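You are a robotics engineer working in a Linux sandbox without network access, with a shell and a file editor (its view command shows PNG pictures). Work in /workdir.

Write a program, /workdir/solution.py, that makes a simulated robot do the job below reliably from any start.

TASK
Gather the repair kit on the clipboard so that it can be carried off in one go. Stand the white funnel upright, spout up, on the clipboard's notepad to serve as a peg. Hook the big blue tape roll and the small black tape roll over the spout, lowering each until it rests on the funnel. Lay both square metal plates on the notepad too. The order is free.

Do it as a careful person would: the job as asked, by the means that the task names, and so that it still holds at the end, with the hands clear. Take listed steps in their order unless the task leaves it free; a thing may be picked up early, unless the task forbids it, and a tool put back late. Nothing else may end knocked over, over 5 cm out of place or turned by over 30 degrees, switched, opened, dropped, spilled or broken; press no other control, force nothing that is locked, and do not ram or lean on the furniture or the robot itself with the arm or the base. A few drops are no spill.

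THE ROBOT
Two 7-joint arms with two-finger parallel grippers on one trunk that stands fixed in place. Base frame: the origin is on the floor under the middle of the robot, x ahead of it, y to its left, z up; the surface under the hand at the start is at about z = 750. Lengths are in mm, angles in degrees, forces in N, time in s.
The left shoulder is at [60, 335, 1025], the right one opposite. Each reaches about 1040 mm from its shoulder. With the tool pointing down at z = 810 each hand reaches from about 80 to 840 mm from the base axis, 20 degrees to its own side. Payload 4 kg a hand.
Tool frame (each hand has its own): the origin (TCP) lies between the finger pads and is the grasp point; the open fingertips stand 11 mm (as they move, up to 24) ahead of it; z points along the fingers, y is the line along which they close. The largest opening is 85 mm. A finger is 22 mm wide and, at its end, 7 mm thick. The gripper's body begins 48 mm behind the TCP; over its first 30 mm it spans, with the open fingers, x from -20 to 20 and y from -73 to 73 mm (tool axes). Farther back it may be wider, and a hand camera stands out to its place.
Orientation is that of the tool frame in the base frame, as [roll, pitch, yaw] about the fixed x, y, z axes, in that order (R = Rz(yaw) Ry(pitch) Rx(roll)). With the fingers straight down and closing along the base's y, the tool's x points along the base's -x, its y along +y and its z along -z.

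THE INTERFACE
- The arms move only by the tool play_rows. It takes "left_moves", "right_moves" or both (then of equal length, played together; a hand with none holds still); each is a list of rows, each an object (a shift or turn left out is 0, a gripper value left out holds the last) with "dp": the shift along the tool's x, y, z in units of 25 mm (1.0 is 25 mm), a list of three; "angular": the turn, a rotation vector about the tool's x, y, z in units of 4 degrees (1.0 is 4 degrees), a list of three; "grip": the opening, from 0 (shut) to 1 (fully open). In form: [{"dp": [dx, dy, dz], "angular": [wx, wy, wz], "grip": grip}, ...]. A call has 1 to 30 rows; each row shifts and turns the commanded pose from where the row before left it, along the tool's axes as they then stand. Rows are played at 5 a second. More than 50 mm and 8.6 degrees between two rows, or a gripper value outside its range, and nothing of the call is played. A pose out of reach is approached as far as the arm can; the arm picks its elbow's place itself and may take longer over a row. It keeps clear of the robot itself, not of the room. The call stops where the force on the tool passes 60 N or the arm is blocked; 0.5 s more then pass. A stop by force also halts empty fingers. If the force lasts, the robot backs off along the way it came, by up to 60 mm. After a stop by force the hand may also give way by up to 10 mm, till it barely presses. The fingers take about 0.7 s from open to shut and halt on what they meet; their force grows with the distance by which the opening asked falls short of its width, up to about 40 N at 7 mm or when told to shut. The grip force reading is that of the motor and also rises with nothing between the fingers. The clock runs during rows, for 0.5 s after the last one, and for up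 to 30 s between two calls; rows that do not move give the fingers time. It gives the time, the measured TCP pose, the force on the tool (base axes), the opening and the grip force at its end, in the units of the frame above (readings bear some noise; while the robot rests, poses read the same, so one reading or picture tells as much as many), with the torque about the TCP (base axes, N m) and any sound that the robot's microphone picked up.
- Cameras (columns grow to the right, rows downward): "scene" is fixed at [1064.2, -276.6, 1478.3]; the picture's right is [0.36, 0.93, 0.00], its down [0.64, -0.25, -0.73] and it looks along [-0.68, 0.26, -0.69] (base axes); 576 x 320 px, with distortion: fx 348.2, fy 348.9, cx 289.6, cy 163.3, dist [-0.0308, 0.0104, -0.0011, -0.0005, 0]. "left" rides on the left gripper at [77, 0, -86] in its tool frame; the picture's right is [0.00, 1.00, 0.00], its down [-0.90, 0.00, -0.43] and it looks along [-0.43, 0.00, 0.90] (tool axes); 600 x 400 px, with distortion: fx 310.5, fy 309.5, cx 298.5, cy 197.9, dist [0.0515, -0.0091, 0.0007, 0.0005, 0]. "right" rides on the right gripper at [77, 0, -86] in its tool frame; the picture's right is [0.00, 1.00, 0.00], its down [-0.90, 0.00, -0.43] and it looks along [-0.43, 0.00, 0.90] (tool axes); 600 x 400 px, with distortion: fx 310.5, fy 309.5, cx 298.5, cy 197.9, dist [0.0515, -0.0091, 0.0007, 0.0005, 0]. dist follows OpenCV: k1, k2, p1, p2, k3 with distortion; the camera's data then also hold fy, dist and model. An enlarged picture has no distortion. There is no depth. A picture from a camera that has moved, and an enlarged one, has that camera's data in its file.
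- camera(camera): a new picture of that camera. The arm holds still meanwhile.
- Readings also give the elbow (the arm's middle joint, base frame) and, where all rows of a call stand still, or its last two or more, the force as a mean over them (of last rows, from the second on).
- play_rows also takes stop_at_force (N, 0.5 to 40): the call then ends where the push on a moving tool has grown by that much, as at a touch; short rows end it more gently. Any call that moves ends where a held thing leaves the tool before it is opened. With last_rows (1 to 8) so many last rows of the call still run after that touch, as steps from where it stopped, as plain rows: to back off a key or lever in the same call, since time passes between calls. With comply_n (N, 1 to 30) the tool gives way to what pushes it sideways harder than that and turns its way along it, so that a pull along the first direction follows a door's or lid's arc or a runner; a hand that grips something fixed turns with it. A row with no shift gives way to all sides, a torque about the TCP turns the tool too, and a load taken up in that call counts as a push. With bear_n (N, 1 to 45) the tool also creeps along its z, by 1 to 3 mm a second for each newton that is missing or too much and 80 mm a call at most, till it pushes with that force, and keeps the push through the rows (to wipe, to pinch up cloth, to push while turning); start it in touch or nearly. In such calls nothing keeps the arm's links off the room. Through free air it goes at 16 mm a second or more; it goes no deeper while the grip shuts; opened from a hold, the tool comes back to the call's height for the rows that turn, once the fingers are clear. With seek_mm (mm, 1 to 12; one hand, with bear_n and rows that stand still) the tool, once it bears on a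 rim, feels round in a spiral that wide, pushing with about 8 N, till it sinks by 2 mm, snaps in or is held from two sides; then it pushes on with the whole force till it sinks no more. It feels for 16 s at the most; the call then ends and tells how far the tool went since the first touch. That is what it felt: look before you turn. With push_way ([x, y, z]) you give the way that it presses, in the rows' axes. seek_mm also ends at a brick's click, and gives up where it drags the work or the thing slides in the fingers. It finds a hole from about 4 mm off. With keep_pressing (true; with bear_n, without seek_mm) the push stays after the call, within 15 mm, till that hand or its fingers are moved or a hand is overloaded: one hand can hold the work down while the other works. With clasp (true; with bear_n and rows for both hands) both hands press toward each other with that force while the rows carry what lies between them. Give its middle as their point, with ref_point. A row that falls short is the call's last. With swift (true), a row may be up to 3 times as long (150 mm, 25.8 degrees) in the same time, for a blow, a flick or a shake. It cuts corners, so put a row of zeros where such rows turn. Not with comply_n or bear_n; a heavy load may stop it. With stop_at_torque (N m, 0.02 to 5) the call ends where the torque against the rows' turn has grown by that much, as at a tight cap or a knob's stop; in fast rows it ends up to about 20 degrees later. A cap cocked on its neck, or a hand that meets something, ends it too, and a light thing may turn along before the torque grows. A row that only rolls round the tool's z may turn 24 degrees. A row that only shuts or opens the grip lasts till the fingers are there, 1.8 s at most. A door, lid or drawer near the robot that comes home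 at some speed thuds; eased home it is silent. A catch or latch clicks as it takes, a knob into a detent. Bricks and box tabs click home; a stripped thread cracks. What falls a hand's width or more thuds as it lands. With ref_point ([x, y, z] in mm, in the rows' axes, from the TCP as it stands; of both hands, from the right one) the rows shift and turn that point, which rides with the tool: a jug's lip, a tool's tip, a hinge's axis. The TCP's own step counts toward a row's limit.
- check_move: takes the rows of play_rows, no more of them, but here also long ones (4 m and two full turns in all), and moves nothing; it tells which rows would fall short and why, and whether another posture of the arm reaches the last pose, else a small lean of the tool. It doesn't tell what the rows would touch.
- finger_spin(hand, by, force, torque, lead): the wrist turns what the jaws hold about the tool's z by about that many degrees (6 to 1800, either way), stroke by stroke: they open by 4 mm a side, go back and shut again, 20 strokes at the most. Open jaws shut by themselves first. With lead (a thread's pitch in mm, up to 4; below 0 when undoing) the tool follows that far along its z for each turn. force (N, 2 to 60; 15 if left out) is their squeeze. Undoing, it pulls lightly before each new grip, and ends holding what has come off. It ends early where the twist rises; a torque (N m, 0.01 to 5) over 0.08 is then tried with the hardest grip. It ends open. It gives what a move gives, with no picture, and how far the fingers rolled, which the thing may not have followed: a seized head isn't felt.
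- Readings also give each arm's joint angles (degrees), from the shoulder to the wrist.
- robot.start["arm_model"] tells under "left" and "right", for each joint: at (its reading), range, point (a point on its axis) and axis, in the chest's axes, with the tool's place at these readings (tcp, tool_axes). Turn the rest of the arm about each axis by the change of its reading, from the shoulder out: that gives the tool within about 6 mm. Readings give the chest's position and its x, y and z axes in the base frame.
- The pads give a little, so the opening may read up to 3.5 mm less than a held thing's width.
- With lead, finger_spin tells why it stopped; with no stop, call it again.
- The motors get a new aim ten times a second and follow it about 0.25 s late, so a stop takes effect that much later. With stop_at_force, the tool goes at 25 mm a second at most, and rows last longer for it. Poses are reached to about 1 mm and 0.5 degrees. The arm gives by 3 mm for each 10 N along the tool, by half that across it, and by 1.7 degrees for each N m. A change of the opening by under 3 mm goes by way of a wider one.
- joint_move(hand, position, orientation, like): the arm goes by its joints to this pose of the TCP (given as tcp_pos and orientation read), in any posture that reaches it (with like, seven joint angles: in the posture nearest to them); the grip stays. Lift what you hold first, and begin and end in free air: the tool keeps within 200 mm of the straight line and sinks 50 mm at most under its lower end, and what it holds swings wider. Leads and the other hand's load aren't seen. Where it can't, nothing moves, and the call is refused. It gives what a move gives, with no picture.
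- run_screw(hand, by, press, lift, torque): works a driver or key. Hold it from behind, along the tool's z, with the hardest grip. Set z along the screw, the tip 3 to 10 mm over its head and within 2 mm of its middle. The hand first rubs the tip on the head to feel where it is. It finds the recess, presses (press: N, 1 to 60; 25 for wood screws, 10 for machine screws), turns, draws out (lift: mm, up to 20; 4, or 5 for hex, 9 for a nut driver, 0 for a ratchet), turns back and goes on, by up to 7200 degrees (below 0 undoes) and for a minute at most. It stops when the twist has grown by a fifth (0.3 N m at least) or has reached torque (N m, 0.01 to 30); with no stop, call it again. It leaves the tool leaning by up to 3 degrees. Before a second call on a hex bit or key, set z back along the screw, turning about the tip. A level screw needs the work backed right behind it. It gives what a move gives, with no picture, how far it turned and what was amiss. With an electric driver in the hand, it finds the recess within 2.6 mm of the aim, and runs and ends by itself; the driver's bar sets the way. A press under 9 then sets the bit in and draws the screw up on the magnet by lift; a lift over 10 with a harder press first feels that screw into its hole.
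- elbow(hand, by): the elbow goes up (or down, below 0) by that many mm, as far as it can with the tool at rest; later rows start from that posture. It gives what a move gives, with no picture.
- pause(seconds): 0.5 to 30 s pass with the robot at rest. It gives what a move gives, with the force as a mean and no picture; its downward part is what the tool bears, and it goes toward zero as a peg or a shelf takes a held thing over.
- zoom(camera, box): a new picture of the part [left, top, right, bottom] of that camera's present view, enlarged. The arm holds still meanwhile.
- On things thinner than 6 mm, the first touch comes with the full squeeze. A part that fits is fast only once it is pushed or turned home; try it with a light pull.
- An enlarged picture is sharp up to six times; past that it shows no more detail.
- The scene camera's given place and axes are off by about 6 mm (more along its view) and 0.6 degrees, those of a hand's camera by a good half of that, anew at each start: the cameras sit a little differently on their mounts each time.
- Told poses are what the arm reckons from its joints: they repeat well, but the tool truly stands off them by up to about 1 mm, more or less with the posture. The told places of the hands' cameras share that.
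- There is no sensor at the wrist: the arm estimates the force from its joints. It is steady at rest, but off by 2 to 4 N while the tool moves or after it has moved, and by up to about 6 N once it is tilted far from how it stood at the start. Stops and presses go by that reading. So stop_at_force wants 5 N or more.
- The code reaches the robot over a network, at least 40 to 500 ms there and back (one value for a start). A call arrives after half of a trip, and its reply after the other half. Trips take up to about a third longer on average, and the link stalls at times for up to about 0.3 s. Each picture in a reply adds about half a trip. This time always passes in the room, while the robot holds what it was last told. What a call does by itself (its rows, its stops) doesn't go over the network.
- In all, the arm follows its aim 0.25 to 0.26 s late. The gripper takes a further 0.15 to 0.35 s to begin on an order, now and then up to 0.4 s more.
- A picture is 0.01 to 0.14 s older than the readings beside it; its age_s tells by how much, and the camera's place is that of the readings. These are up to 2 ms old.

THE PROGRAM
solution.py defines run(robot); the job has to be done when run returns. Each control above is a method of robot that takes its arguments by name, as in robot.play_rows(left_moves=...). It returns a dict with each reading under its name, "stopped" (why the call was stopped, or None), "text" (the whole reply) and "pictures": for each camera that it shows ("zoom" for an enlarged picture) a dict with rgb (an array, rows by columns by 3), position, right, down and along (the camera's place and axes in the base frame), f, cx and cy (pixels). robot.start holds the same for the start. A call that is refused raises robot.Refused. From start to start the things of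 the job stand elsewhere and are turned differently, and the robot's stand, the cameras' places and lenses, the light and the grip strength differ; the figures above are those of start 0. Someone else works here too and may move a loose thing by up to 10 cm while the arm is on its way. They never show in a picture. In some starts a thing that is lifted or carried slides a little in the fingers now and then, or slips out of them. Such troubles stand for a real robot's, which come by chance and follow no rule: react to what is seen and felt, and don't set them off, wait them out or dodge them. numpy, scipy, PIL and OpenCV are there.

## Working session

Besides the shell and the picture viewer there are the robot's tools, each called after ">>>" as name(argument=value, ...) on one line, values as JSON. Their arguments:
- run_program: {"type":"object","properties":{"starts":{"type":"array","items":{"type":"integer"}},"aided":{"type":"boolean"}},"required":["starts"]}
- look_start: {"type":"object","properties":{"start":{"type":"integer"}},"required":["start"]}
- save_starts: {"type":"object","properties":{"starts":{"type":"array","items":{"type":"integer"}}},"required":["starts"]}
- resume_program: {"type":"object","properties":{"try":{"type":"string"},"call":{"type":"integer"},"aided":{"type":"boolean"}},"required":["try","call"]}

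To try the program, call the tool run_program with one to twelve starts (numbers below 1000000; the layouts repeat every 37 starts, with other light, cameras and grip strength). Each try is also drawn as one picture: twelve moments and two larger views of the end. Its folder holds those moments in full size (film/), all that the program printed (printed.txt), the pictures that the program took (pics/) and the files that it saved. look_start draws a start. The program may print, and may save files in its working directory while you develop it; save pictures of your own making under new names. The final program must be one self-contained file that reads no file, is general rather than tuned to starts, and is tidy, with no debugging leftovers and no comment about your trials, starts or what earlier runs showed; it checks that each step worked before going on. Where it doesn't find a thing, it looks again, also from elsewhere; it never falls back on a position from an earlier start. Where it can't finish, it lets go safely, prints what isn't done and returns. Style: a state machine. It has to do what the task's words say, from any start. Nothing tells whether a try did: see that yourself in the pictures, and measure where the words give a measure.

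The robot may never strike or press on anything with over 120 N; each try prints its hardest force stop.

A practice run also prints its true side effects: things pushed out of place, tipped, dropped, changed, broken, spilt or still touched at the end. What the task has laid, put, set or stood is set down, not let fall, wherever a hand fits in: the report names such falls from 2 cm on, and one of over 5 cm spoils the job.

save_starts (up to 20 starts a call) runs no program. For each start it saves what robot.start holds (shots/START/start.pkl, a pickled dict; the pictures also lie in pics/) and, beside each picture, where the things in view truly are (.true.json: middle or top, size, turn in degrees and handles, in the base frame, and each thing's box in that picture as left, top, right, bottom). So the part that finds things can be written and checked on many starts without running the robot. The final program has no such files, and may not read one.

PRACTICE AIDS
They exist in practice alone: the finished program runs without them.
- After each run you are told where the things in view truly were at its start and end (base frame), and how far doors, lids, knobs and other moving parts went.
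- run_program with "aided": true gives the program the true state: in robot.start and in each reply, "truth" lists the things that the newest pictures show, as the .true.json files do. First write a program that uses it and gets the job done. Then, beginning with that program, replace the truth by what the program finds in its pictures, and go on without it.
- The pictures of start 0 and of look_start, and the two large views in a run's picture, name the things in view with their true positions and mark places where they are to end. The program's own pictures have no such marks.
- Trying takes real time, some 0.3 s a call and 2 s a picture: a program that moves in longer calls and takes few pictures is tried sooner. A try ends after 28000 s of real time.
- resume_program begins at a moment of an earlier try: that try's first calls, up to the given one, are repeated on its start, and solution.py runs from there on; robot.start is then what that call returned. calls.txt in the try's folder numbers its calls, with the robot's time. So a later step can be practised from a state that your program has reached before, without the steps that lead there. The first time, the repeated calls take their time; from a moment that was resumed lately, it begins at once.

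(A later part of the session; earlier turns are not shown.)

View /tmp/ends29.png

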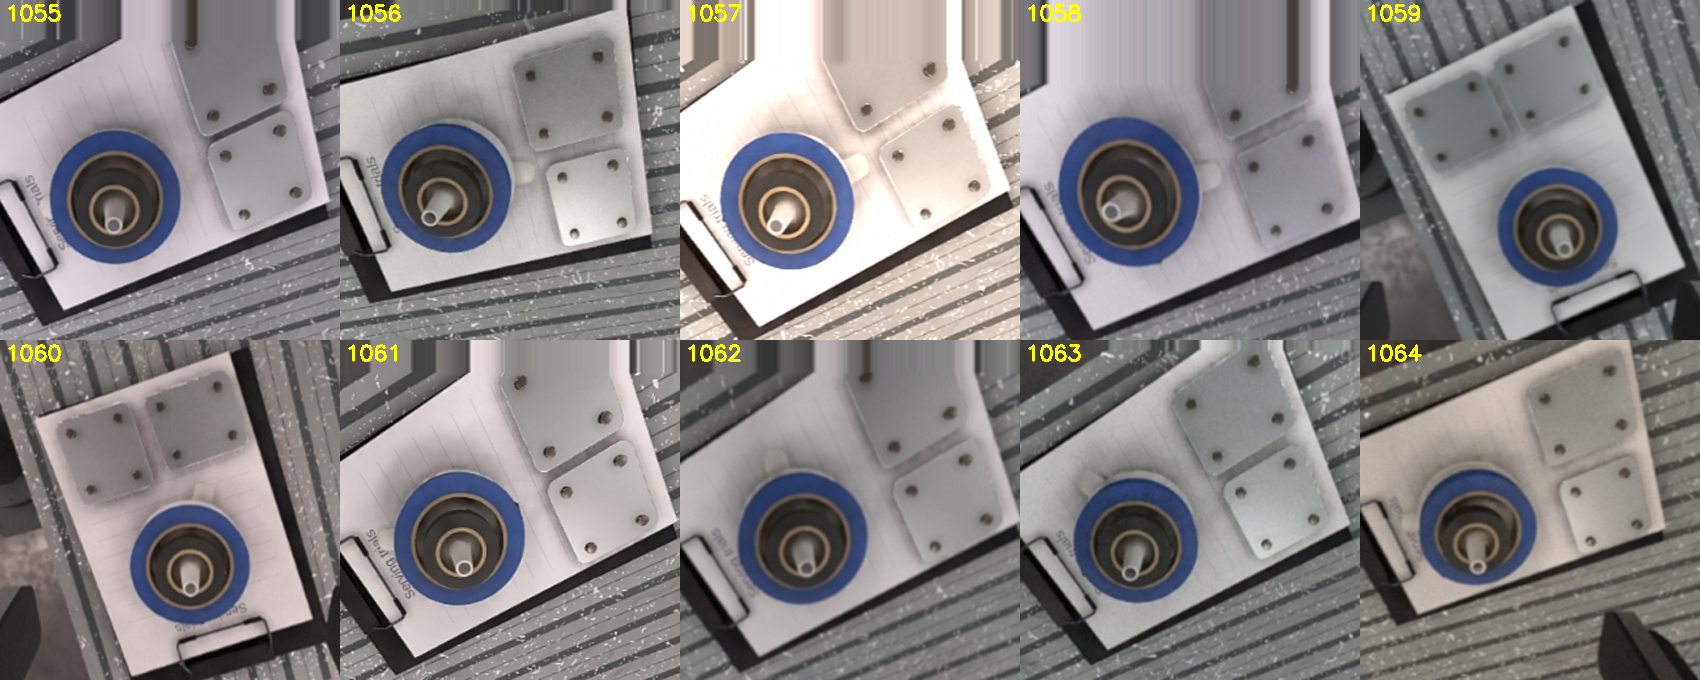

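View /workdir/runs/029_start1064/film.png

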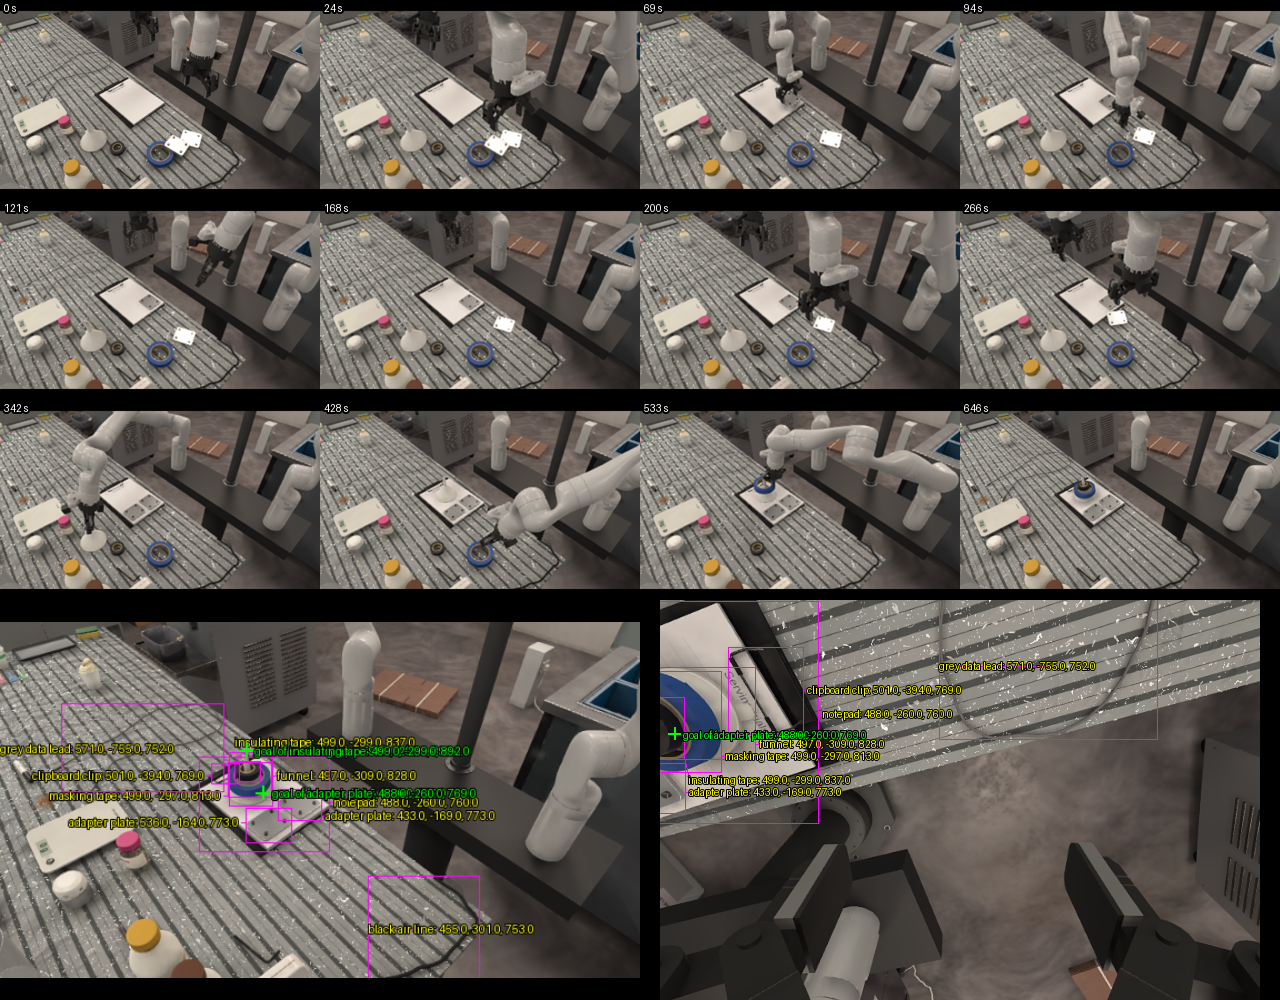

